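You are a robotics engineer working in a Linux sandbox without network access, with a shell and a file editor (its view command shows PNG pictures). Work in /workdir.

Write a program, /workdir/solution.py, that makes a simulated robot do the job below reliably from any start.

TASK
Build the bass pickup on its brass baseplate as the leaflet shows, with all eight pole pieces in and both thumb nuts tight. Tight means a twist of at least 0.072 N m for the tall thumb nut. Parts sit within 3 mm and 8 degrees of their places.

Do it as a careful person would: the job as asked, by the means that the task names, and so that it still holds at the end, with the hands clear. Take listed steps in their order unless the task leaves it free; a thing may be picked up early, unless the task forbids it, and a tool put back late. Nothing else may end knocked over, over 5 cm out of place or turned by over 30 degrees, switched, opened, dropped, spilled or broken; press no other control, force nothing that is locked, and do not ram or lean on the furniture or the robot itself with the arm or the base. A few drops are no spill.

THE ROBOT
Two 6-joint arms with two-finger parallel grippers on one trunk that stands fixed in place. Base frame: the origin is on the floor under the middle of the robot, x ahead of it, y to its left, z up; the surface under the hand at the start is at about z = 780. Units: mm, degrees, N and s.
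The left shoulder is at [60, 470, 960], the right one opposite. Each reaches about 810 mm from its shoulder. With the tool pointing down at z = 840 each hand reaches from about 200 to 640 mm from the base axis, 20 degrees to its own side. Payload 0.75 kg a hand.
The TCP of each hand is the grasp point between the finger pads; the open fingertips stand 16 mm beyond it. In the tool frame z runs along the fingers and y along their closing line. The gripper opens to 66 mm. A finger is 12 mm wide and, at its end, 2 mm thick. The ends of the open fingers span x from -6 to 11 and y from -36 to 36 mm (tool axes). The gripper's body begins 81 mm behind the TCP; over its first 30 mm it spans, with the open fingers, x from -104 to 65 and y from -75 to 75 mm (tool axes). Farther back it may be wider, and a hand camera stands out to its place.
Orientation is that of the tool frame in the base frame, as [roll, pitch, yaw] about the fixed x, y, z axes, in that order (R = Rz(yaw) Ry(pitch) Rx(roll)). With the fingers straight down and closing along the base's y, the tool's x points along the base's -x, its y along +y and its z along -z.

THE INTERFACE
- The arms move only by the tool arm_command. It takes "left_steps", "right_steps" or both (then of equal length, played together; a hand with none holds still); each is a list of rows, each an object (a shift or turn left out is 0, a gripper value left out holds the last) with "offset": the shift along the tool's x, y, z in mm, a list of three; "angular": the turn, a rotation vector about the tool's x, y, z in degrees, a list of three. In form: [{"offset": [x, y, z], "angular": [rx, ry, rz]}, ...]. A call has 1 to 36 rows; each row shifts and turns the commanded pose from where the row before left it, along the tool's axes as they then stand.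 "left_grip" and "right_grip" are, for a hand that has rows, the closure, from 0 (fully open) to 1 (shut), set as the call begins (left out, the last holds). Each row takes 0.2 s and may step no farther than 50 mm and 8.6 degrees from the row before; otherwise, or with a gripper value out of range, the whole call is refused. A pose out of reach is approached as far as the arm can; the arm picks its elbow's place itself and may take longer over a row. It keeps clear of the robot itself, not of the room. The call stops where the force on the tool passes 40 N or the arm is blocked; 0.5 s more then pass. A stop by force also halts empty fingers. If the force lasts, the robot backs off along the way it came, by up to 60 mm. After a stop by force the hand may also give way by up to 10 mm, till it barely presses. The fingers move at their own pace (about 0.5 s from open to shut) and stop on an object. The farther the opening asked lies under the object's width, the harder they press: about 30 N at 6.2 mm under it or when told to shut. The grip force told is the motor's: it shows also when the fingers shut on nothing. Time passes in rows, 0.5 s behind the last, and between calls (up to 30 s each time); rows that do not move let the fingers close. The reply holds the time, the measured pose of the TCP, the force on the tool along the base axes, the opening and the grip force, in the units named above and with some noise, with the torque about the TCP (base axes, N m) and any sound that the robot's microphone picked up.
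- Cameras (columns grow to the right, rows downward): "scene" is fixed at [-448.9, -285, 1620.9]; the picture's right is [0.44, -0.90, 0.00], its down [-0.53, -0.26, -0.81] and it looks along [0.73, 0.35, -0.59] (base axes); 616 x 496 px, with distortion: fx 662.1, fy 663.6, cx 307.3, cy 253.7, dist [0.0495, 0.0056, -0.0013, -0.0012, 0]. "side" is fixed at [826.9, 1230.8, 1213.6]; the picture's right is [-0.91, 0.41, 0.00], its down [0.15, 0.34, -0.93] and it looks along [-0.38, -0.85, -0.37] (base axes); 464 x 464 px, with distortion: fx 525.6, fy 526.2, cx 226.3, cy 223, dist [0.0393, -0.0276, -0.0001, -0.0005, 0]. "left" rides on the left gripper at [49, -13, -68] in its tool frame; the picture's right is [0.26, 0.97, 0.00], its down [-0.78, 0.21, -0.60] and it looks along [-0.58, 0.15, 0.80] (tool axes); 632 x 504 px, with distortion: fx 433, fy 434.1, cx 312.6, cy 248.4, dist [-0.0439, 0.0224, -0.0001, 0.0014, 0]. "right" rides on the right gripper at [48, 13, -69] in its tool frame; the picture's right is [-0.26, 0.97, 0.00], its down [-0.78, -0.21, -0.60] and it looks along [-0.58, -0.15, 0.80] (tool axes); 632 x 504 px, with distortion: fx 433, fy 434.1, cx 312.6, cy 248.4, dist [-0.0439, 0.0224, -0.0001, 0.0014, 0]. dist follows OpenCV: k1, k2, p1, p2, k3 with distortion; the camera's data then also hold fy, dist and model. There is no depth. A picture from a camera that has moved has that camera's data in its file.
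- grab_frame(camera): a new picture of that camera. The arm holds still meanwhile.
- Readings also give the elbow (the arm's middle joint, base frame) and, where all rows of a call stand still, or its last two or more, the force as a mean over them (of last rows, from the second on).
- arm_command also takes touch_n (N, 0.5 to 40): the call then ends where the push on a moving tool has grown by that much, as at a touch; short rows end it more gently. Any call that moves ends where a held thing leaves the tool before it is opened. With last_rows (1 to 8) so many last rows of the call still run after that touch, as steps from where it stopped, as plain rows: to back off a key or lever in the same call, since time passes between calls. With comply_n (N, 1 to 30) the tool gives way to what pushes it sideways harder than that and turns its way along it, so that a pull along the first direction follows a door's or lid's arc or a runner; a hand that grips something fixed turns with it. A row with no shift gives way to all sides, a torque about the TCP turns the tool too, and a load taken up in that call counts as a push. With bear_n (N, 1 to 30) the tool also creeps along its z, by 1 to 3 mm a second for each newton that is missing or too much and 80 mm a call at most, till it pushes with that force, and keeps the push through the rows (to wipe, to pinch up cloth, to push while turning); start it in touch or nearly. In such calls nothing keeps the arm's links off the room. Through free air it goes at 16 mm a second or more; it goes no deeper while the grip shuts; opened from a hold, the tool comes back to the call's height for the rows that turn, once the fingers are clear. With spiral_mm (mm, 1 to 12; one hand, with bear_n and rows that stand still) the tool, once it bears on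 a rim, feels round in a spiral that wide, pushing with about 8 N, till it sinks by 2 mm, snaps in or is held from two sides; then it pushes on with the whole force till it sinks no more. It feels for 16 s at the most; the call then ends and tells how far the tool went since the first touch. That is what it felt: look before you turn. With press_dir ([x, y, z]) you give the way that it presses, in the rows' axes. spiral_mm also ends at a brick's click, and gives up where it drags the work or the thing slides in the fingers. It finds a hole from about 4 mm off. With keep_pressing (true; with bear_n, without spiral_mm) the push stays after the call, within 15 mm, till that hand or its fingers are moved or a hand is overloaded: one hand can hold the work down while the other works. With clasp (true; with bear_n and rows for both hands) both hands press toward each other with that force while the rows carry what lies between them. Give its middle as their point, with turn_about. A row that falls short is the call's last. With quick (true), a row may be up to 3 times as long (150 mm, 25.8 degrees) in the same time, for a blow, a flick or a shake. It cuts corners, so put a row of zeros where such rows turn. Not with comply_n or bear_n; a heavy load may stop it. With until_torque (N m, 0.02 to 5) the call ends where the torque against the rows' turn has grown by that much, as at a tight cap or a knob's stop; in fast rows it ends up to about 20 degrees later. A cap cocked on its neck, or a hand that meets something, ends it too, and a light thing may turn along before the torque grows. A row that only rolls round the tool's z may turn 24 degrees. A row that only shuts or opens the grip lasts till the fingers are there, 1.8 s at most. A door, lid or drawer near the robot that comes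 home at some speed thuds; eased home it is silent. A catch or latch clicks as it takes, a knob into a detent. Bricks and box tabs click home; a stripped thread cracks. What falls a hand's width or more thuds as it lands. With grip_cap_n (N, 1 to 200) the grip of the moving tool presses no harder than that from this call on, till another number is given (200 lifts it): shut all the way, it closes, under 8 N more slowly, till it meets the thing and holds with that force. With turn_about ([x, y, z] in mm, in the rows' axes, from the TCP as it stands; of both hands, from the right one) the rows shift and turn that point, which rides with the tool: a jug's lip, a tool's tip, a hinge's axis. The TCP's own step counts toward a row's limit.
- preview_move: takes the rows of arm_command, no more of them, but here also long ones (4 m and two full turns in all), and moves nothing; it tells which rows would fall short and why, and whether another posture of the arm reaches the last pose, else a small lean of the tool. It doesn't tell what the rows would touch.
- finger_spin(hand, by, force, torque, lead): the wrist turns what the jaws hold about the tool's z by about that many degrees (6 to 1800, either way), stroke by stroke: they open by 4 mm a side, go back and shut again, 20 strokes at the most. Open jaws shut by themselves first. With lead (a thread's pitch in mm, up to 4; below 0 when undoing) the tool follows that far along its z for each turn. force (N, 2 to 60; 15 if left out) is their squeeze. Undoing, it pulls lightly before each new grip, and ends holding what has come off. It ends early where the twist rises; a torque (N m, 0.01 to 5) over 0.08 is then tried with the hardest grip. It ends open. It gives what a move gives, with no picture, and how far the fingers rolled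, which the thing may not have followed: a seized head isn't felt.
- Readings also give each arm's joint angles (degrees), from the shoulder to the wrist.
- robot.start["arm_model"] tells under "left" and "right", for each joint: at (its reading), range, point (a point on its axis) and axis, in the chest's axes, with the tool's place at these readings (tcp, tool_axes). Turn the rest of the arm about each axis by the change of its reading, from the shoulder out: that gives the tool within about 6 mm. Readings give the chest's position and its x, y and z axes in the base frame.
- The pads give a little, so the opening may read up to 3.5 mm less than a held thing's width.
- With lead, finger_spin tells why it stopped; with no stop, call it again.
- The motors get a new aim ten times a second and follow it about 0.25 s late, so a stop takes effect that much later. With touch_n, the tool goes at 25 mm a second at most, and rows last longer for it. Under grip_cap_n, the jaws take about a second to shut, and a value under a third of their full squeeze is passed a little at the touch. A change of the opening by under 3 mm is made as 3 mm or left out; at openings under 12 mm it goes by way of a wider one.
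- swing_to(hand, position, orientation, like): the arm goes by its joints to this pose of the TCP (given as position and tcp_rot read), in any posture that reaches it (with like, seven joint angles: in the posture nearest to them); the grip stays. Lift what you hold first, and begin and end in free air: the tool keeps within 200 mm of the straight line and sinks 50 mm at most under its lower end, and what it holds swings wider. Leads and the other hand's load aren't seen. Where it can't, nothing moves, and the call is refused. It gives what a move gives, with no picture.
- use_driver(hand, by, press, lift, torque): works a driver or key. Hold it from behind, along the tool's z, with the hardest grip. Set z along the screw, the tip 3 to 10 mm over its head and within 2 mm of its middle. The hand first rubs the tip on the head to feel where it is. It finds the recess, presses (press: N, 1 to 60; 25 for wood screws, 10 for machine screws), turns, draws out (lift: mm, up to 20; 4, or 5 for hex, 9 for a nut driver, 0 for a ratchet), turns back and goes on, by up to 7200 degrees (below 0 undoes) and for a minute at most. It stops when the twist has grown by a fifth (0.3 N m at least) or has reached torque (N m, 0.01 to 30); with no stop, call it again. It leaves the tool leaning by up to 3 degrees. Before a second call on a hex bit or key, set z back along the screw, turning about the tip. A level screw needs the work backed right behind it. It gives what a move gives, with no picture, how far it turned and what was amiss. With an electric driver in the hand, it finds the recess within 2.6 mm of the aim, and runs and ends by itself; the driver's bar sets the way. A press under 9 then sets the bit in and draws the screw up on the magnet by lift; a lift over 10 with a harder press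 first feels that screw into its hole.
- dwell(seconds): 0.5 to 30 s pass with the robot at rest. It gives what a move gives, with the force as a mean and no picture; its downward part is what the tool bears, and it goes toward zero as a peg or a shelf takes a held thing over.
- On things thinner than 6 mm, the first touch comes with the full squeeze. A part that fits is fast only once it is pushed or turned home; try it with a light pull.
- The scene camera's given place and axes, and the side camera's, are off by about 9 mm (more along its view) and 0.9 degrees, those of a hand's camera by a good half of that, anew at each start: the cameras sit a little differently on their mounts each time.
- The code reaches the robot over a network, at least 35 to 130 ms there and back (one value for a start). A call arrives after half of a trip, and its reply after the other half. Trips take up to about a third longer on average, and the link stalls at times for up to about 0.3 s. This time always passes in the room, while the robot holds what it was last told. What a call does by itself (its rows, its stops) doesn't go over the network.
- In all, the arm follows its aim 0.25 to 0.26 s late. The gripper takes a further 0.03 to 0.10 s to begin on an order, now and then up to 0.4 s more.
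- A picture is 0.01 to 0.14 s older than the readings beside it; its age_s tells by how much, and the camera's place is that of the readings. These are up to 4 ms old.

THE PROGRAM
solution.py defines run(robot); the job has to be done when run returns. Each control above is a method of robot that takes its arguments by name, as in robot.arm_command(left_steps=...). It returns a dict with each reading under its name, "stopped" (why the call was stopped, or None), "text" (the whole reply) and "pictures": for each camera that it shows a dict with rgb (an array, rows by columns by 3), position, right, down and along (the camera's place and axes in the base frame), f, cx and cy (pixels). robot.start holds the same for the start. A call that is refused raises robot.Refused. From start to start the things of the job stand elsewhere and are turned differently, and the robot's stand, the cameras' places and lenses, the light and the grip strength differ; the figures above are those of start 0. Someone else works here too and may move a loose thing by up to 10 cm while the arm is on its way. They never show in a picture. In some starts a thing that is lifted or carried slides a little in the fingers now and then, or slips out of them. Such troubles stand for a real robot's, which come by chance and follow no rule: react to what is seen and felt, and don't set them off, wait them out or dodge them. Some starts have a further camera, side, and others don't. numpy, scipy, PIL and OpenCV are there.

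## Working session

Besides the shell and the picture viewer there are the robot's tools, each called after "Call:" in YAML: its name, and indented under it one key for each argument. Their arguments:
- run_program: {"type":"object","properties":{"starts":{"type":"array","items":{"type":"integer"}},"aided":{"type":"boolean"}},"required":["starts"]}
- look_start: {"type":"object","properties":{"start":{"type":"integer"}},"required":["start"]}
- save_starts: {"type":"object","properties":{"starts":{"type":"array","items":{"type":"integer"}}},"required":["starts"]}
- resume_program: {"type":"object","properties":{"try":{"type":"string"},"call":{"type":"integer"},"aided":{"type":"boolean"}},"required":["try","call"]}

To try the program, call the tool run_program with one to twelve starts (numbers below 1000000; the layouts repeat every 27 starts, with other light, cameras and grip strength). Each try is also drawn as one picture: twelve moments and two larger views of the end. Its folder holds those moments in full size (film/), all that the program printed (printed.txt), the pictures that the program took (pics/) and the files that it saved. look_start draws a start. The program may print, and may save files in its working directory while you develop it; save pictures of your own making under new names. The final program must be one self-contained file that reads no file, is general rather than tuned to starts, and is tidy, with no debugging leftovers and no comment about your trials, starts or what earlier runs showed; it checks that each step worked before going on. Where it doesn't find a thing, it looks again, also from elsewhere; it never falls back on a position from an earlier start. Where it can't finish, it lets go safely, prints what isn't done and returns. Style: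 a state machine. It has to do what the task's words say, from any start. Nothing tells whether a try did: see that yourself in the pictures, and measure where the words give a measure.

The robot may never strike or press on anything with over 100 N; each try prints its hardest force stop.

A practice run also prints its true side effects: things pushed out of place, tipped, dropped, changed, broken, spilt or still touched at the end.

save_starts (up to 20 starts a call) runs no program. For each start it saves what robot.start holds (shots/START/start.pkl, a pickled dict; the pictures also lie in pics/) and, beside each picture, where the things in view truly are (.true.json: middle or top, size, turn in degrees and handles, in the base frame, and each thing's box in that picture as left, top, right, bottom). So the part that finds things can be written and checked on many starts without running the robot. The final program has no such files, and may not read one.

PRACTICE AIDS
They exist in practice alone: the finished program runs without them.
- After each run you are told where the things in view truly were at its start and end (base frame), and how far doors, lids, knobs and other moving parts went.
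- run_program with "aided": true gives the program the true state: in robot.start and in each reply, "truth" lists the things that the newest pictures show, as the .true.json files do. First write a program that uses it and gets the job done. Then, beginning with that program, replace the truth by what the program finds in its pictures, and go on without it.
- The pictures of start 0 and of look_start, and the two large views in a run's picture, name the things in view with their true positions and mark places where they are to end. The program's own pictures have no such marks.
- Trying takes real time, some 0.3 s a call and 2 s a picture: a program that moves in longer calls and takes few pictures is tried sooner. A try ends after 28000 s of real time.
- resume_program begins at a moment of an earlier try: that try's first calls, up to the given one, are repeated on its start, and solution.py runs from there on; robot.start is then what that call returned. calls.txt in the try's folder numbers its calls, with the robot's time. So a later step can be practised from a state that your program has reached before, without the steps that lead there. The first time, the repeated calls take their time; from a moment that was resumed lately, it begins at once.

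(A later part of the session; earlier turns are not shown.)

Call:
run_program:
  starts: [3,8,5,30]
  aided: true

```text
start 3: the program ran to its end; ended at 48 s after 41 calls; force stops 0; side effects: none; picture: runs/017_start3/film.png
truly, at the start (base frame, mm): bar magnet middle [330.0, 115.0, 801.0], turned -90.0 degrees; pickup coil middle [430.0, 115.0, 798.0], turned -90.0 degrees; bar magnet middle [375.0, 115.0, 801.0], turned -90.0 degrees; pickup coil middle [501.0, 164.0, 798.0], turned 106.0 degrees; pole piece middle [531.0, -123.0, 785.0], turned -87.0 degrees; pole piece middle [347.0, -99.0, 802.0], turned 53.0 degrees; pole piece middle [287.0, -322.0, 790.0], turned 95.0 degrees; pole piece middle [289.0, -232.0, 790.0], turned -59.0 degrees; pole piece middle [371.0, 26.0, 802.0], turned -2.0 degrees; pole piece middle [542.0, 60.0, 785.0], turned 88.0 degrees; pole piece middle [332.0, 44.0, 802.0], turned -176.0 degrees; pole piece middle [422.0, -302.0, 802.0], turned 29.0 degrees; pickup cover middle [470.0, -255.0, 804.0], turned -90.0 degrees; tall thumb nut middle [534.0, -182.0, 788.0], turned -85.0 degrees; tall thumb nut middle [322.0, -15.0, 801.0], turned 90.0 degrees; pickup work board middle [410.0, -70.0, 789.0], turned -90.0 degrees
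truly, at the end (base frame, mm): bar magnet middle [330.0, 115.0, 801.0], turned -90.0 degrees; pickup coil middle [430.0, 115.0, 798.0], turned -90.0 degrees; bar magnet middle [375.0, 115.0, 801.0], turned -90.0 degrees; pickup coil middle [501.0, 164.0, 798.0], turned 106.0 degrees; pole piece middle [531.0, -123.0, 785.0], turned -87.0 degrees; pole piece middle [347.0, -99.0, 802.0], turned 53.0 degrees; pole piece middle [287.0, -322.0, 790.0], turned 95.0 degrees; pole piece middle [289.0, -232.0, 790.0], turned -59.0 degrees; pole piece middle [371.0, 26.0, 802.0], turned -2.0 degrees; pole piece middle [542.0, 60.0, 785.0], turned 88.0 degrees; pole piece middle [332.0, 44.0, 802.0], turned -176.0 degrees; pole piece middle [422.0, -302.0, 802.0], turned 29.0 degrees; pickup cover middle [470.0, -255.0, 804.0], turned -90.0 degrees; tall thumb nut middle [534.0, -182.0, 788.0], turned -85.0 degrees; tall thumb nut middle [322.0, -15.0, 801.0], turned 90.0 degrees; pickup baseplate middle [430.0, -70.0, 800.0], turned -90.0 degrees
left [0.06 0.05 0.06 0.03 0.04 0.06 0.03 0.01] [0.01 0.   0.03 0.01] [-0.01 -0.   -0.   -0.05] 16.2
right [ 0.04  0.04  0.03 -0.01 -0.04  0.02  0.04 -0.  ] [0.   0.01 0.04 0.02] [ 0.   -0.05 -0.02 -0.02] 19.2
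['left_mean force', 'left_wrist_torque', 'right_mean force', 'right_wrist_torque'] rce: 19.2
right_joint angles: [41.9, -2.8, 0.0, 85.6, 0.3, 82.8, 33.8]
right_elbow: [92.9, -440.1, 1263.3]
right joints allow a turn about the tool's z of: [140.0, -200.0]
chest position: [-0.1, -0.1, 960.2]
chest axes: [[1.0, 0.0, 0.0], [0.0, 1.0, 0.0], [0.0, 0.0, 1.0]]
head pan, tilt: [-5.3, 58.8]
calls 41 t 48 cpu 1 wall 62

start 8: the program ran to its end; ended at 47 s after 41 calls; force stops 0; side effects: none; picture: runs/017_start8/film.png
truly, at the start (base frame, mm): bar magnet middle [280.0, 165.0, 801.0], turned -90.0 degrees; pickup coil middle [380.0, 165.0, 798.0], turned -90.0 degrees; bar magnet middle [325.0, 165.0, 801.0], turned -90.0 degrees; pickup coil middle [455.0, 50.0, 798.0], turned 70.0 degrees; pole piece middle [253.0, -15.0, 802.0], turned -99.0 degrees; pole piece middle [425.0, -57.0, 802.0], turned -116.0 degrees; pole piece middle [294.0, -16.0, 802.0], turned -135.0 degrees; pole piece middle [245.0, -131.0, 790.0], turned 106.0 degrees; pole piece middle [236.0, 94.0, 790.0], turned -161.0 degrees; pole piece middle [430.0, -29.0, 802.0], turned -99.0 degrees; pole piece middle [266.0, -196.0, 802.0], turned -104.0 degrees; pole piece middle [260.0, -285.0, 802.0], turned 24.0 degrees; pickup cover middle [453.0, -233.0, 804.0], turned 112.0 degrees; tall thumb nut middle [499.0, -79.0, 788.0], turned -56.0 degrees; tall thumb nut middle [218.0, -250.0, 788.0], turned 120.0 degrees; pickup baseplate middle [380.0, -20.0, 800.0], turned -90.0 degrees
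truly, at the end (base frame, mm): bar magnet middle [280.0, 165.0, 801.0], turned -90.0 degrees; pickup coil middle [380.0, 165.0, 798.0], turned -90.0 degrees; bar magnet middle [325.0, 165.0, 801.0], turned -90.0 degrees; pickup coil middle [455.0, 50.0, 798.0], turned 70.0 degrees; pole piece middle [253.0, -15.0, 802.0], turned -99.0 degrees; pole piece middle [425.0, -57.0, 802.0], turned -116.0 degrees; pole piece middle [294.0, -16.0, 802.0], turned -135.0 degrees; pole piece middle [245.0, -131.0, 790.0], turned 106.0 degrees; pole piece middle [236.0, 94.0, 790.0], turned -161.0 degrees; pole piece middle [430.0, -29.0, 802.0], turned -99.0 degrees; pole piece middle [266.0, -196.0, 802.0], turned -104.0 degrees; pole piece middle [260.0, -285.0, 802.0], turned 24.0 degrees; pickup cover middle [453.0, -233.0, 804.0], turned 112.0 degrees; tall thumb nut middle [499.0, -79.0, 788.0], turned -56.0 degrees; tall thumb nut middle [218.0, -250.0, 788.0], turned 120.0 degrees; pickup baseplate middle [380.0, -20.0, 800.0], turned -90.0 degrees
left [ 0.04  0.02 -0.04 -0.02  0.02 -0.01  0.03  0.03] [0.01 0.05 0.05 0.03] [-0.04 -0.04 -0.02 -0.04] 26.0
right [ 0.02 -0.02  0.01 -0.02 -0.01  0.05  0.02  0.07] [0.05 0.01 0.02 0.06] [-0.05 -0.03  0.01  0.03] 23.8
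['left_mean force', 'left_wrist_torque', 'right_mean force', 'right_wrist_torque'] 
calls 41 t 47 cpu 1 wall 63

start 5: the program ran to its end; ended at 52 s after 41 calls; force stops 0; side effects: none; picture: runs/017_start5/film.png
truly, at the start (base frame, mm): bar magnet middle [280.0, 315.0, 801.0], turned -90.0 degrees; pickup coil middle [449.0, 362.0, 798.0], turned -164.0 degrees; bar magnet middle [325.0, 315.0, 801.0], turned -90.0 degrees; pickup coil middle [453.0, 289.0, 798.0], turned 28.0 degrees; pole piece middle [368.0, -23.0, 802.0], turned -151.0 degrees; pole piece middle [438.0, 190.0, 802.0], turned 140.0 degrees; pole piece middle [238.0, -86.0, 790.0], turned -133.0 degrees; pole piece middle [449.0, 156.0, 802.0], turned 77.0 degrees; pole piece middle [479.0, 86.0, 790.0], turned 20.0 degrees; pole piece middle [317.0, 171.0, 802.0], turned 10.0 degrees; pole piece middle [469.0, -133.0, 802.0], turned 66.0 degrees; pole piece middle [433.0, 86.0, 802.0], turned -81.0 degrees; pickup cover middle [420.0, -55.0, 804.0], turned -90.0 degrees; tall thumb nut middle [287.0, 206.0, 801.0], turned 97.0 degrees; tall thumb nut middle [236.0, -31.0, 791.0], turned 129.0 degrees; pickup baseplate middle [380.0, 130.0, 800.0], turned -90.0 degrees
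truly, at the end (base frame, mm): bar magnet middle [280.0, 315.0, 801.0], turned -90.0 degrees; pickup coil middle [449.0, 362.0, 798.0], turned -164.0 degrees; bar magnet middle [325.0, 315.0, 801.0], turned -90.0 degrees; pickup coil middle [453.0, 289.0, 798.0], turned 28.0 degrees; pole piece middle [368.0, -23.0, 802.0], turned -151.0 degrees; pole piece middle [438.0, 190.0, 802.0], turned 140.0 degrees; pole piece middle [238.0, -86.0, 790.0], turned -133.0 degrees; pole piece middle [449.0, 156.0, 802.0], turned 77.0 degrees; pole piece middle [479.0, 86.0, 790.0], turned 20.0 degrees; pole piece middle [317.0, 171.0, 802.0], turned 10.0 degrees; pole piece middle [469.0, -133.0, 802.0], turned 66.0 degrees; pole piece middle [433.0, 86.0, 802.0], turned -81.0 degrees; pickup cover middle [420.0, -55.0, 804.0], turned -90.0 degrees; tall thumb nut middle [287.0, 206.0, 801.0], turned 97.0 degrees; tall thumb nut middle [236.0, -31.0, 791.0], turned 129.0 degrees; cover screw middle [602.0, 192.0, 928.0], turned -90.0 degrees
left [-0.   -0.03  0.01 -0.    0.01  0.01 -0.04 -0.  ] [-0.01 -0.02 -0.03 -0.05] [-0.07 -0.02 -0.02  0.  ] 25.0
right [ 0.01 -0.02  0.01  0.01 -0.   -0.01 -0.01 -0.01] [-0.03 -0.   -0.01 -0.05] [-0.01 -0.04 -0.02 -0.04] 25.5
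['left_mean force', 'left_wrist_torque', 'right_mean force', 'right_wrist_torque'] 
calls 41 t 52 cpu 1 wall 66

start 30: the program ran to its end; ended at 48 s after 41 calls; force stops 0; side effects: none; picture: runs/017_start30/film.png
truly, at the start (base frame, mm): bar magnet middle [330.0, 115.0, 801.0], turned -90.0 degrees; pickup coil middle [430.0, 115.0, 798.0], turned -90.0 degrees; bar magnet middle [375.0, 115.0, 801.0], turned -90.0 degrees; pickup coil middle [501.0, 164.0, 798.0], turned 106.0 degrees; pole piece middle [531.0, -123.0, 785.0], turned -87.0 degrees; pole piece middle [347.0, -99.0, 802.0], turned 53.0 degrees; pole piece middle [287.0, -322.0, 790.0], turned 95.0 degrees; pole piece middle [289.0, -232.0, 790.0], turned -59.0 degrees; pole piece middle [371.0, 26.0, 802.0], turned -2.0 degrees; pole piece middle [542.0, 60.0, 785.0], turned 88.0 degrees; pole piece middle [332.0, 44.0, 802.0], turned -176.0 degrees; pole piece middle [422.0, -302.0, 802.0], turned 29.0 degrees; pickup cover middle [470.0, -255.0, 804.0], turned -90.0 degrees; tall thumb nut middle [534.0, -182.0, 788.0], turned -85.0 degrees; tall thumb nut middle [322.0, -15.0, 801.0], turned 90.0 degrees; pickup baseplate middle [430.0, -70.0, 800.0], turned -90.0 degrees
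truly, at the end (base frame, mm): bar magnet middle [330.0, 115.0, 801.0], turned -90.0 degrees; pickup coil middle [430.0, 115.0, 798.0], turned -90.0 degrees; bar magnet middle [375.0, 115.0, 801.0], turned -90.0 degrees; pickup coil middle [501.0, 164.0, 798.0], turned 106.0 degrees; pole piece middle [531.0, -123.0, 785.0], turned -87.0 degrees; pole piece middle [347.0, -99.0, 802.0], turned 53.0 degrees; pole piece middle [287.0, -322.0, 790.0], turned 95.0 degrees; pole piece middle [289.0, -232.0, 790.0], turned -59.0 degrees; pole piece middle [371.0, 26.0, 802.0], turned -2.0 degrees; pole piece middle [542.0, 60.0, 785.0], turned 88.0 degrees; pole piece middle [332.0, 44.0, 802.0], turned -176.0 degrees; pole piece middle [422.0, -302.0, 802.0], turned 29.0 degrees; pickup cover middle [470.0, -255.0, 804.0], turned -90.0 degrees; tall thumb nut middle [534.0, -182.0, 788.0], turned -85.0 degrees; tall thumb nut middle [322.0, -15.0, 801.0], turned 90.0 degrees; pickup baseplate middle [430.0, -70.0, 800.0], turned -90.0 degrees
left [ 0.04  0.06 -0.   -0.02  0.02  0.03 -0.01  0.04] [ 0.03  0.04 -0.02  0.03] [-0.03 -0.02 -0.   -0.  ] 25.5
right [0.   0.01 0.04 0.03 0.04 0.03 0.04 0.  ] [-0.01  0.01 -0.01 -0.03] [ 0.02  0.01 -0.01 -0.02] 26.3
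['left_mean force', 'left_wrist_torque', 'right_mean force', 'right_wrist_torque'] 
calls 41 t 48 cpu 1 wall 62
```

```bash
cd /workdir; ls; wc -l src/*.py; cat build.sh; cat dev/x8.py; cat dev/ed.py
```

```text
__pycache__
build.sh
dev
mont.py
pics
resume.py
runs
shots
solution.py
src
start0
tab.py
v
    89 src/1_geom.py
   248 src/2_shapes.py
   224 src/3_vision.py
   337 src/4_arm.py
   150 src/5_room.py
   390 src/6_parts.py
   205 src/7_plan.py
   477 src/8_job.py
  2120 total
#!/bin/bash
# build.sh final | build.sh dev/experiment.py
cd /workdir
if [ "$1" = final ]; then cat src/*.py | grep -v '#dev$' > solution.py; else cat src/*.py dev/dbg.py "$@" > solution.py; fi
python -m py_compile solution.py && wc -l solution.py
def experiment(robot):
    Job(robot).run()
def sub(path, old, new):
    path='/workdir/src/'+path if '/' not in path else path
    s=open(path).read(); assert s.count(old)==1,(path,old,s.count(old)); open(path,'w').write(s.replace(old,new))
def between(path, a, b, new):
    path='/workdir/src/'+path if '/' not in path else path
    s=open(path).read(); assert s.count(a)==1,(a,s.count(a)); i=s.index(a); j=s.index(b,i+1) if b else len(s); open(path,'w').write(s[:i]+new+s[j:])
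```

```bash
cd /workdir; cat src/8_job.py
```

```text
# ---------------------------------------------------------------- the job

STAND_OFF, EMPTY_GAP, MOST_FAILURES, MOST_ROUNDS = 16.0, 3.0, 12, 80

# A nut needs at least so many degrees to come down. The torque read for tight includes the wrist's own friction.
LEAST_TURN, SNUG_TORQUE, TIGHT_TORQUE = 1900, 0.1, 0.2

# Ways in which a part may have slipped in the fingers, and those by which a makeshift hold may have righted it.
SLIPS = np.vstack([STILL, np.outer([-30, -15, 15, 30], np.eye(6)[4]), np.outer([-6, 6], np.eye(6)[0]), np.outer([4, 8], np.eye(6)[2])])
SWIVELS = np.vstack([np.outer([-60, -45, -30, -15, 15, 30, 45, 60], np.eye(6)[k]) for k in (3, 5)])


class Job:
    """The state machine. Each state is a method that returns the next state, or None at the end."""

    def __init__(self, robot):
        self.robot, self.rng = robot, np.random.default_rng(1)
        origin, _ = find_bench([View(robot.start["pictures"][name]) for name in ("scene", "left", "right")])
        self.origin = origin  #dev
        self.arms = [Arm(robot, hand, origin) for hand in ("left", "right")]
        self.furniture = FURNITURE.hulls + [box(-700, 195 - origin[0], -900, 900, 700, 840)]
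        self.arm, self.parts, self.transfer, self.held, self.aimed = None, [], None, None, None
        self.nut, self.strokes, self.filled = None, None, []
        self.surveyed, self.lost_at, self.failures, self.rounds = False, None, 0, 0

    def run(self):
        state = self.survey
        while state:
            try:
                note("state", self, state)  #dev
                state = state()
            except (Setback, self.robot.Refused) as trouble:
                print(f"setback in {state.__name__}: {trouble}")
                self.failures += 1
                state = self.recover if self.failures <= MOST_FAILURES else self.leave if self.failures < MOST_FAILURES + 4 else None
        self.report()

    def report(self):
        undone = [f"{n} x {kind.name} not fitted" for kind in ORDER
                  if (n := len(kind.seats) - sum(part.kind is kind and part.seat is not None for part in self.parts))]
        undone += ["a thumb nut not tight" for _ in self.slack_nuts()]
        print("Not done: " + ", ".join(undone) if undone else "The pickup is built and both thumb nuts are tight.")

    # What is known.

    def room(self, without=None):
        return Room(self.furniture + BENCH.hulls + [hull for part in self.others(without) for hull in part.hulls()])

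    def others(self, part):
        return [other for other in self.parts if other is not part]

    def missing(self):
        return {kind: len(kind.seats) - sum(part.kind is kind for part in self.parts) for kind in ORDER}

    def slack_nuts(self):
        return [part for part in self.parts if part.kind is NUT and part.seat is not None and not part.tight]

    def lose(self, part, place):
        """Strikes a part off; it has to be looked for."""
        print(f"a {part.kind.name} is not where it should be")
        self.parts, self.lost_at, self.failures = self.others(part), place, self.failures + 1
        return self.search

    # Getting about and looking.

    def travel(self, arm, q, **options):
        if self.arm not in (arm, None):
            self.park(self.arm)
        self.arm, cloud, carried = arm, hand_balls(max(arm.gap, options.get("gap", 0))), None
        if self.held is not None:
            carried = self.transfer.part
            cloud = np.vstack([cloud, moved(self.held, carried.kind.balls)])
        if not within_limits(q, -2):
            raise Setback(f"the {arm.hand} arm cannot reach its goal")
        arm.take_aim()
        arm.follow(self.room(carried).route(arm, q, cloud, self.rng), **options)

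    def park(self, arm):
        self.travel(arm, np.r_[backward(pose(DOWN, (210, 0, 150)))[:5], np.clip(arm.q[5], -160, 160)])
        self.arm = None

    def look(self):
        """Takes a picture, and learns from it where the arm is and whether the board has slid."""
        arm, view = self.arm, self.arm.picture()
        if self.held is not None:
            self.transfer.part.T = arm.tool() @ self.held
        others = occluders(self.parts)
        sighting = arm.locate(view, BENCH, others, 0.5 * self.surveyed)
        if self.surveyed and view.share < 0.75:
            wide = copy.copy(view)
            if arm.locate(wide, BENCH, others, 7) and wide.share > max(view.share + 0.15, 0.75):
                self.slide(planar(wide.T @ inverse(arm.cameras(view.q, arm.errors))))
                sighting = arm.locate(view, BENCH, others, 0.5)
        arm.learn(view, sighting)
        return view

    def slide(self, motion):
        note("slide", difference(np.eye(4), motion))  #dev
        self.furniture = [Hull(carry(motion, hull.corners)) for hull in self.furniture]
        for arm in self.arms:
            arm.slide(motion)
        for part in self.parts:
            if not inside(BOARD, part.centre):
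                part.T = motion @ part.T

    def tour(self, region, distance, arms=None):
        """Pictures of a region from several sides."""
        stops, views = viewpoints(arms or self.arms, self.room(), region, distance, self.rng), []
        for arm in sorted(self.arms, key=lambda a: a is not self.arm):
            left = [q for who, q in stops if who is arm]
            while left:
                if arm.sightings:
                    k = np.argmin([np.abs(q - arm.q).max() for q in left])
                else:
                    k = np.argmax([len(arm.foresee(q).trace(BENCH, np.eye(4))) for q in left])
                self.travel(arm, left.pop(k), gap=FULL_GAP)
                views.append(self.look())
        return views

    def take_stock(self, views, region):
        """Finds the loose parts in a region anew. The longer things have gone wrong, the less proof it asks."""
        known = [part for part in self.parts if part.seat is None and inside(region, part.centre)]
        self.parts = [part for part in self.parts if part not in known]
        self.parts += find_parts(views, self.missing(), region, self.parts, known, min(0.02 * self.failures, 0.15))
        note("stock", self)  #dev

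    def find_again(self, part):
        """The pose of a loose part in a close view, or None if it is no longer about there."""
        found = find_parts([self.look()], {part.kind: 1}, around(part.centre, 15), self.others(part), [part])
        note("seen", part, found)  #dev
        return part.kind.nearest(found[0].T, part.T) if found else None

    def is_seated(self, part, views):
        """Whether pictures show a part in its seat; None if they don't show it. One picture has to show it more exactly."""
        kind, T = part.kind, fit_seated(views, part, self.others(part))
        if T is None:
            return None
        seat = shift(z=-THREAD * part.tight) @ kind.seats[part.seat]
        off = difference(kind.nearest(seat, T) @ shift(*kind.middle), T @ shift(*kind.middle))
        seated = np.linalg.norm(off[:3]) < (1.8 if kind is COIL and len(views) == 1 else 2.7) and np.linalg.norm(off[3:]) < 6
        if seated or len(views) > 1:
            part.T = T
        return seated

    def look_in_seats(self, views):
        """Takes back parts that were struck off although they sit where they were let go."""
        for kind, seat in self.filled:
            part = Part(kind, kind.seats[seat], seat)
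            if self.missing()[kind] and seat in free_seats(kind, self.parts) and self.is_seated(part, views):
                self.parts.append(part)

    # Handling a part.

    def measure_held(self):
        """Looks at the part in the fingers and learns how it sits there."""
        part = self.transfer.part
        if self.arm.gap < EMPTY_GAP:
            raise Setback(f"the {part.kind.name} is not in the fingers")
        view = self.look()
        hand, others = view.T @ inverse(view.mount), occluders(self.others(part)) + [(BENCH, np.eye(4))]

        def fit(held, shifts, turns, reaches):
            return fit_pose([view], part.kind.shape, hand @ held, spread(hand, shifts, turns), reaches, others,
                            pivot=carry(hand, PINCH[None])[0], margin=1.2)

        best = firm = fit(self.held, [0.5, 0.3, 0.5], [0.5, 0.4, 0.5], (5, 3, 2))
        if firm.share < 0.85:
            swivel = 8 if self.transfer.makeshift else 0.7
            starts = [nudge(shift(*PINCH), step) @ shift(*-PINCH) @ self.held for step in (SLIPS, SWIVELS)[:1 + self.transfer.makeshift]
                      for step in step]
            starts += [self.held @ pose(ON_HEAD, 2 * NUT.middle)] * (part.kind is NUT)
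            fits = [fit(held, [3, 0.3 + swivel / 4, 3], [swivel, 8, swivel], (14, 9, 5, 3, 2)) for held in starts]
            best = max([firm] + [f for f in fits if f.share > 0.55], key=lambda f: f.merit + (3 + 0.1 * f.seen) * (f is firm))
        note("held", part.kind.name + " slid" * (best is not firm), self.held, best, hand, self.arm)  #dev
        self.held = inverse(hand) @ best.T
        return view

    def height(self):
        """How far the held part is above its target."""
        kind = self.transfer.part.kind
        return kind.centre(self.arm.tool() @ self.held)[2] - kind.centre(self.aimed)[2]

    def keys(self):
        """The points of the held part that have to meet the seat, in the tool's frame."""
        return carry(self.held @ inverse(self.aimed) @ self.transfer.target, self.transfer.part.kind.keys)

    def lower(self, height):
        """Lowers the held part to a height, or until something holds it up."""
        start, sent, pushed = self.height(), 0, 0
        for _ in range(40):
            if self.height() < height + 0.7 or pushed > 3.5:
                break
            step = np.clip(0.7 * (self.height() - height), 1.5, min(6.5 - pushed, 6))
            sent -= self.arm.advance(shift(z=self.height() - step) @ self.aimed @ inverse(self.held), -Z, self.keys())[2]
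            pushed = sent - (start - self.height())
            note("miss", f"down {self.height():.1f}", difference(self.arm.tool() @ self.held, self.aimed), self.arm)  #dev
        if pushed > 2:
            self.arm.glide([(pushed - 1) * Z])

    def aim_at_hole(self, view):
        """Shifts a pole piece's target to where the hole of its coil is seen."""
        coil = next(part for part in self.parts if part.kind is COIL and part.seat == self.transfer.seat // len(HOLES))
        fit = fit_part([view], COIL, coil.T, self.others(coil), (5, 3, 2), [0.5, 0.5, 0.1], [0.05, 0.05, 0.5])
        holes = carry(fit.T if fit.share > 0.6 else coil.T, np.outer(HOLES, X))
        offsets = (holes - self.transfer.target[:3, 3]) * [1, 1, 0]
        motion = shift(*offsets[np.linalg.norm(offsets, axis=1).argmin()])
        note("hole", motion[:2, 3], f"{fit.share:.2f}/{fit.seen}")  #dev
        self.aimed, self.transfer.target = motion @ self.aimed, motion @ self.transfer.target

    # The states.

    def survey(self):
        """Calibrates both arms and finds the parts."""
        for arm in self.arms:
            rises = arm.q - np.outer(np.arange(40), np.eye(6)[1])
            arm.take_aim()
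            arm.follow(rises[:2 + np.argmax(arm.tool(rises)[:, 2, 3] > 1100)])
        self.arm = None
        self.park(self.arms[1])
        views = self.tour(ZONE, 270)
        if min(len(arm.sightings) for arm in self.arms) < 3:
            raise Setback("the work board is not recognised")
        for arm in self.arms:
            arm.find_fingers([view for view in views if view.arm is arm])
        for view in views:
            view.arm.locate(view, BENCH, occluders([]))
        note("keep", "survey", [slim(v) for v in views])  #dev
        self.surveyed = True
        self.take_stock(views, ZONE)
        return self.search if any(self.missing().values()) else self.choose

    def search(self):
        """Looks for missing parts: near the place where one was lost, then all over the bench."""
        regions = [(ZONE, self.rng.uniform(210, 270))]
        if self.lost_at is not None:
            regions.insert(0, (around(np.clip(self.lost_at[:2], ZONE[::2], ZONE[1::2]), 110), 220))
        self.lost_at = None
        for region, distance in regions:
            views = self.tour(region, distance)
            self.look_in_seats(views)
            self.take_stock(views, region)
            if not any(self.missing().values()):
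                break
        return self.choose

    def choose(self):
        """Picks the next step of the leaflet."""
        self.rounds += 1
        if self.failures > MOST_FAILURES or self.rounds > MOST_ROUNDS:
            return self.leave
        if self.slack_nuts():
            return self.align
        kind = next((kind for kind in ORDER if free_seats(kind, self.parts)), None)
        if kind is None:
            return self.review
        if any(part.kind is kind and part.seat is None for part in self.parts):
            self.transfer = plan_take(kind, self.parts, self.room, self.arms, self.arm, self.rng, 1.5 * min(self.failures, 4))
            if self.transfer:
                return self.approach
        print(f"no {kind.name} is within reach")
        self.parts = [part for part in self.parts if part.kind is not kind or part.seat is not None]
        self.failures += 3
        return self.search

    def approach(self):
        """Hovers over the chosen part and has a close look at it."""
        part, arm, take = self.transfer.part, self.transfer.arm, self.transfer.take
        self.travel(arm, arm.joints(take.tool @ shift(z=-HOVER)), gap=take.opening)
        expected, T = part.T, self.find_again(part)
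        if T is None:
            return self.lose(part, part.centre)
        part.T, take.tool = T, T @ inverse(expected) @ take.tool
        off = difference(expected, T)
        return self.take if np.linalg.norm(off[:3]) < 4 and np.linalg.norm(off[3:]) < 8 else self.choose

    def take(self):
        part, arm, take = self.transfer.part, self.arm, self.transfer.take
        way = take.tool[:3, 2]
        arm.home(take.tool @ shift(z=-STAND_OFF), way, 0.5 + (take.opening - take.width) / 10, -part.centre * [1, 0.1, 0], tries=3)
        for back in (10, 5, 2, 0):
            arm.advance(take.tool @ shift(z=-back), way)
        note("miss", "take", difference(arm.tool() @ shift(*PINCH), take.tool @ shift(*PINCH)), arm)  #dev
        slip = difference(shift(*PINCH), inverse(arm.tool()) @ take.tool @ shift(*PINCH)) * [1, 0, 1, 0, 1, 0]
        self.held = nudge(shift(*PINCH), slip) @ shift(*-PINCH) @ inverse(take.tool) @ part.T
        arm.grip(0)
        arm.rise(HOVER)
        self.measure_held()
        return self.carry

    def carry(self):
        """Brings the held part over its seat, or over a free place from which it can be taken better."""
        transfer, arm = self.transfer, self.arm
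        if not plan_put(transfer, self.held, arm.gap + 1, self.parts, self.room(transfer.part), self.rng):
            raise Setback(f"there is no place for the {transfer.part.kind.name}")
        note("put", transfer)  #dev
        self.aimed = transfer.put.tool @ self.held
        self.travel(arm, arm.joints(shift(z=HOVER) @ transfer.put.tool), pace=30)
        view = self.measure_held()
        off = difference(transfer.put.tool, self.aimed @ inverse(self.held))
        if np.linalg.norm(off[:3]) > 3 or np.linalg.norm(off[3:]) > 5:
            self.failures += 0.5
            return self.carry if self.failures <= MOST_FAILURES else self.leave
        if transfer.seat is None:
            return self.set_down
        if transfer.part.kind is POLE:
            self.aim_at_hole(view)
        return self.insert

    def set_down(self):
        drop = self.transfer.put.drop
        self.arm.home(shift(z=drop + 5) @ self.aimed @ inverse(self.held), -Z, 2, X, tries=1)
        self.lower(drop)
        return self.release

    def insert(self):
        """Lowers the held part into its seat, feeling for it where it is held up."""
        kind, arm, drop = self.transfer.part.kind, self.arm, self.transfer.put.drop
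        for attempt in range(3):
            arm.home(shift(z=kind.entry + 2.5) @ self.aimed @ inverse(self.held), -Z, 0.6, self.aimed[:3, 3] * [1, 1, 0], self.keys())
            self.lower(drop)
            enough, before = max(kind.guided, drop + 1) + 0.3 * attempt, np.inf
            while enough < self.height() < before - 2:
                before = self.height()
                arm.feel(2.5 + attempt / 2)
                self.measure_held()
                note("miss", f"felt {self.height():.1f}", difference(self.arm.tool() @ self.held, self.aimed), self.arm)  #dev
            if self.height() <= enough:
                return self.release
            arm.rise(kind.entry + 25 - self.height())
            self.measure_held()
        raise Setback(f"the {kind.name} does not go in")

    def release(self):
        transfer, arm = self.transfer, self.arm
        if arm.gap < EMPTY_GAP:
            raise Setback(f"the {transfer.part.kind.name} is not in the fingers")
        arm.grip(transfer.put.opening)
        self.held, transfer.part.T, transfer.part.seat = None, transfer.target, transfer.seat
        arm.rise(HOVER, -arm.tool()[:3, 2])
        return self.inspect

    def inspect(self):
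        """Checks where the part has ended up."""
        part = self.transfer.part
        if part.seat is None:
            T = self.find_again(part)
            if T is None:
                return self.lose(part, part.centre)
            part.T = T
            return self.choose
        self.filled.append((part.kind, part.seat))
        seated = part.kind is not MAGNET and self.is_seated(part, [self.look()]) or \
            self.is_seated(part, self.tour(around(part.centre, 25), 170, [self.arm]))
        if seated is None:
            return self.lose(part, part.centre)
        if not seated:
            print(f"the {part.kind.name} does not sit right")
            part.seat = None
        self.failures = 0 if seated else self.failures + 1
        return self.choose

    def align(self):
        """Sets the open fingers round a slack nut."""
        self.nut = self.slack_nuts()[0]
        self.strokes = plan_strokes(self.nut, self.room(self.nut), self.arms, self.arm)
        if self.strokes is None:
            raise Setback("no arm can get at the thumb nut")
        arm, middle, span = self.strokes
        note("strokes", arm.hand, span, "lean %.0f" % angle(middle[:3, 2], -Z), carry(middle, PINCH[None])[0])  #dev
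        self.travel(arm, arm.joints(shift(z=HOVER) @ middle), gap=NUT_OPEN)
        self.look()
        arm.home(shift(z=14) @ middle, -Z, 0.8, middle[:3, 3] * Y, tries=3)
        for height in (9, 5, 2, 0):
            arm.advance(shift(z=height) @ middle, -Z)
        return self.tighten if self.nut.snug else self.run_down

    def rolled(self):
        """How far the hand is into its stroke, in degrees."""
        arm, middle, span = self.strokes
        return span / 2 + difference(np.eye(4), inverse(middle) @ arm.tool())[5]

    def run_down(self):
        """Runs the nut down its stud in strokes of the wrist, until the twist rises."""
        (arm, middle, span), nut, offset = self.strokes, self.nut, np.zeros(6)
        for stroke in range(int(3600 / span)):
            goal = np.r_[arm.joints(middle)[:5], backward(arm.aim)[5]]
            arm.roll(-self.rolled(), 23.9, NUT_OPEN, [forward(goal - lag(goal, STILL) + offset)])
            if stroke % 6 == 5:
                self.look()
            off = np.linalg.norm(arm.misses(middle, AXLE[None]))
            note("stroke", self)  #dev
            if off > 4:
                raise Setback("the hand has strayed from the thumb nut")
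            if off > 1.3:
                offset[:5] += 0.4 * (arm.joints(middle) - arm.q)[:5]
            nut.snug = not arm.roll(span - 0.6, 23.9, NUT_HELD, until_torque=SNUG_TORQUE)
            nut.turned += self.rolled()
            if nut.snug:
                nut.T = shift(z=-THREAD) @ NUT.seats[nut.seat]
                return self.let_go
        print("the thumb nut turns without getting tight")
        nut.snug = True
        return self.let_go

    def tighten(self):
        """Twists the nut in small steps with the hardest grip, until the wrist has twice felt enough torque."""
        (arm, _, span), nut, twists = self.strokes, self.nut, [0, 0]
        for _ in range(3):
            arm.roll(-self.rolled(), 12, NUT_OPEN)
            arm.grip(0)
            for _ in range(int(span / 4)):
                twists.append(arm.twist(4))
                note("stroke", self, twists[-1])  #dev
                if sorted(twists)[-2] > TIGHT_TORQUE:
                    break
            nut.turned += self.rolled()
            if not SNUG_TORQUE < sorted(twists)[-2] <= TIGHT_TORQUE:
                break
        nut.snug = nut.tight = sorted(twists)[-2] > TIGHT_TORQUE and nut.turned > LEAST_TURN
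        note("tight", nut.tight, nut.turned)  #dev
        self.failures = 0 if nut.tight else self.failures + 1
        return self.let_go

    def let_go(self):
        self.arm.play([STILL], NUT_OPEN)
        self.arm.rise(HOVER)
        return self.choose

    def review(self):
        """A last look at all that can still be seen."""
        views = self.tour(around(np.zeros(2), 70), 190)
        for part in self.parts:
            if part.kind in (POLE, COVER, NUT) and part.seat is not None and not self.is_seated(part, views):
                print(f"a {part.kind.name} is not seen in its seat")
        return self.leave

    def recover(self):
        """Gets the hand clear after a setback. A part that is still held will be put down and taken anew."""
        arm = self.arm
        if not self.surveyed:
            return self.survey
        if arm is None:
            return self.choose
        dropped = self.held is not None and arm.gap < EMPTY_GAP
        if dropped or self.held is None:
            self.held = None
            arm.grip(arm.gap + 5)
        height = carry(arm.tool(), PINCH[None])[0, 2]
        if height < 855:
            arm.rise(860 - height)
        if dropped:
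            return self.lose(self.transfer.part, arm.tool()[:3, 3])
        if self.held is None:
            return self.choose
        self.transfer.seat = self.transfer.target = None
        self.measure_held()
        return self.carry

    def leave(self):
        """Sets down what is still held and takes the hand away."""
        arm = self.arm
        if self.held is not None:
            self.aimed = self.transfer.target = arm.tool() @ self.held
            arm.engage(arm.tool(), -Z, X)
            self.lower(TABLE_Z - self.aimed[2, 3])
            self.held = None
            arm.grip(arm.gap + 8)
            arm.rise(HOVER)
        if arm is not None:
            self.park(arm)
        return None


def run(robot):
    Job(robot).run()
```

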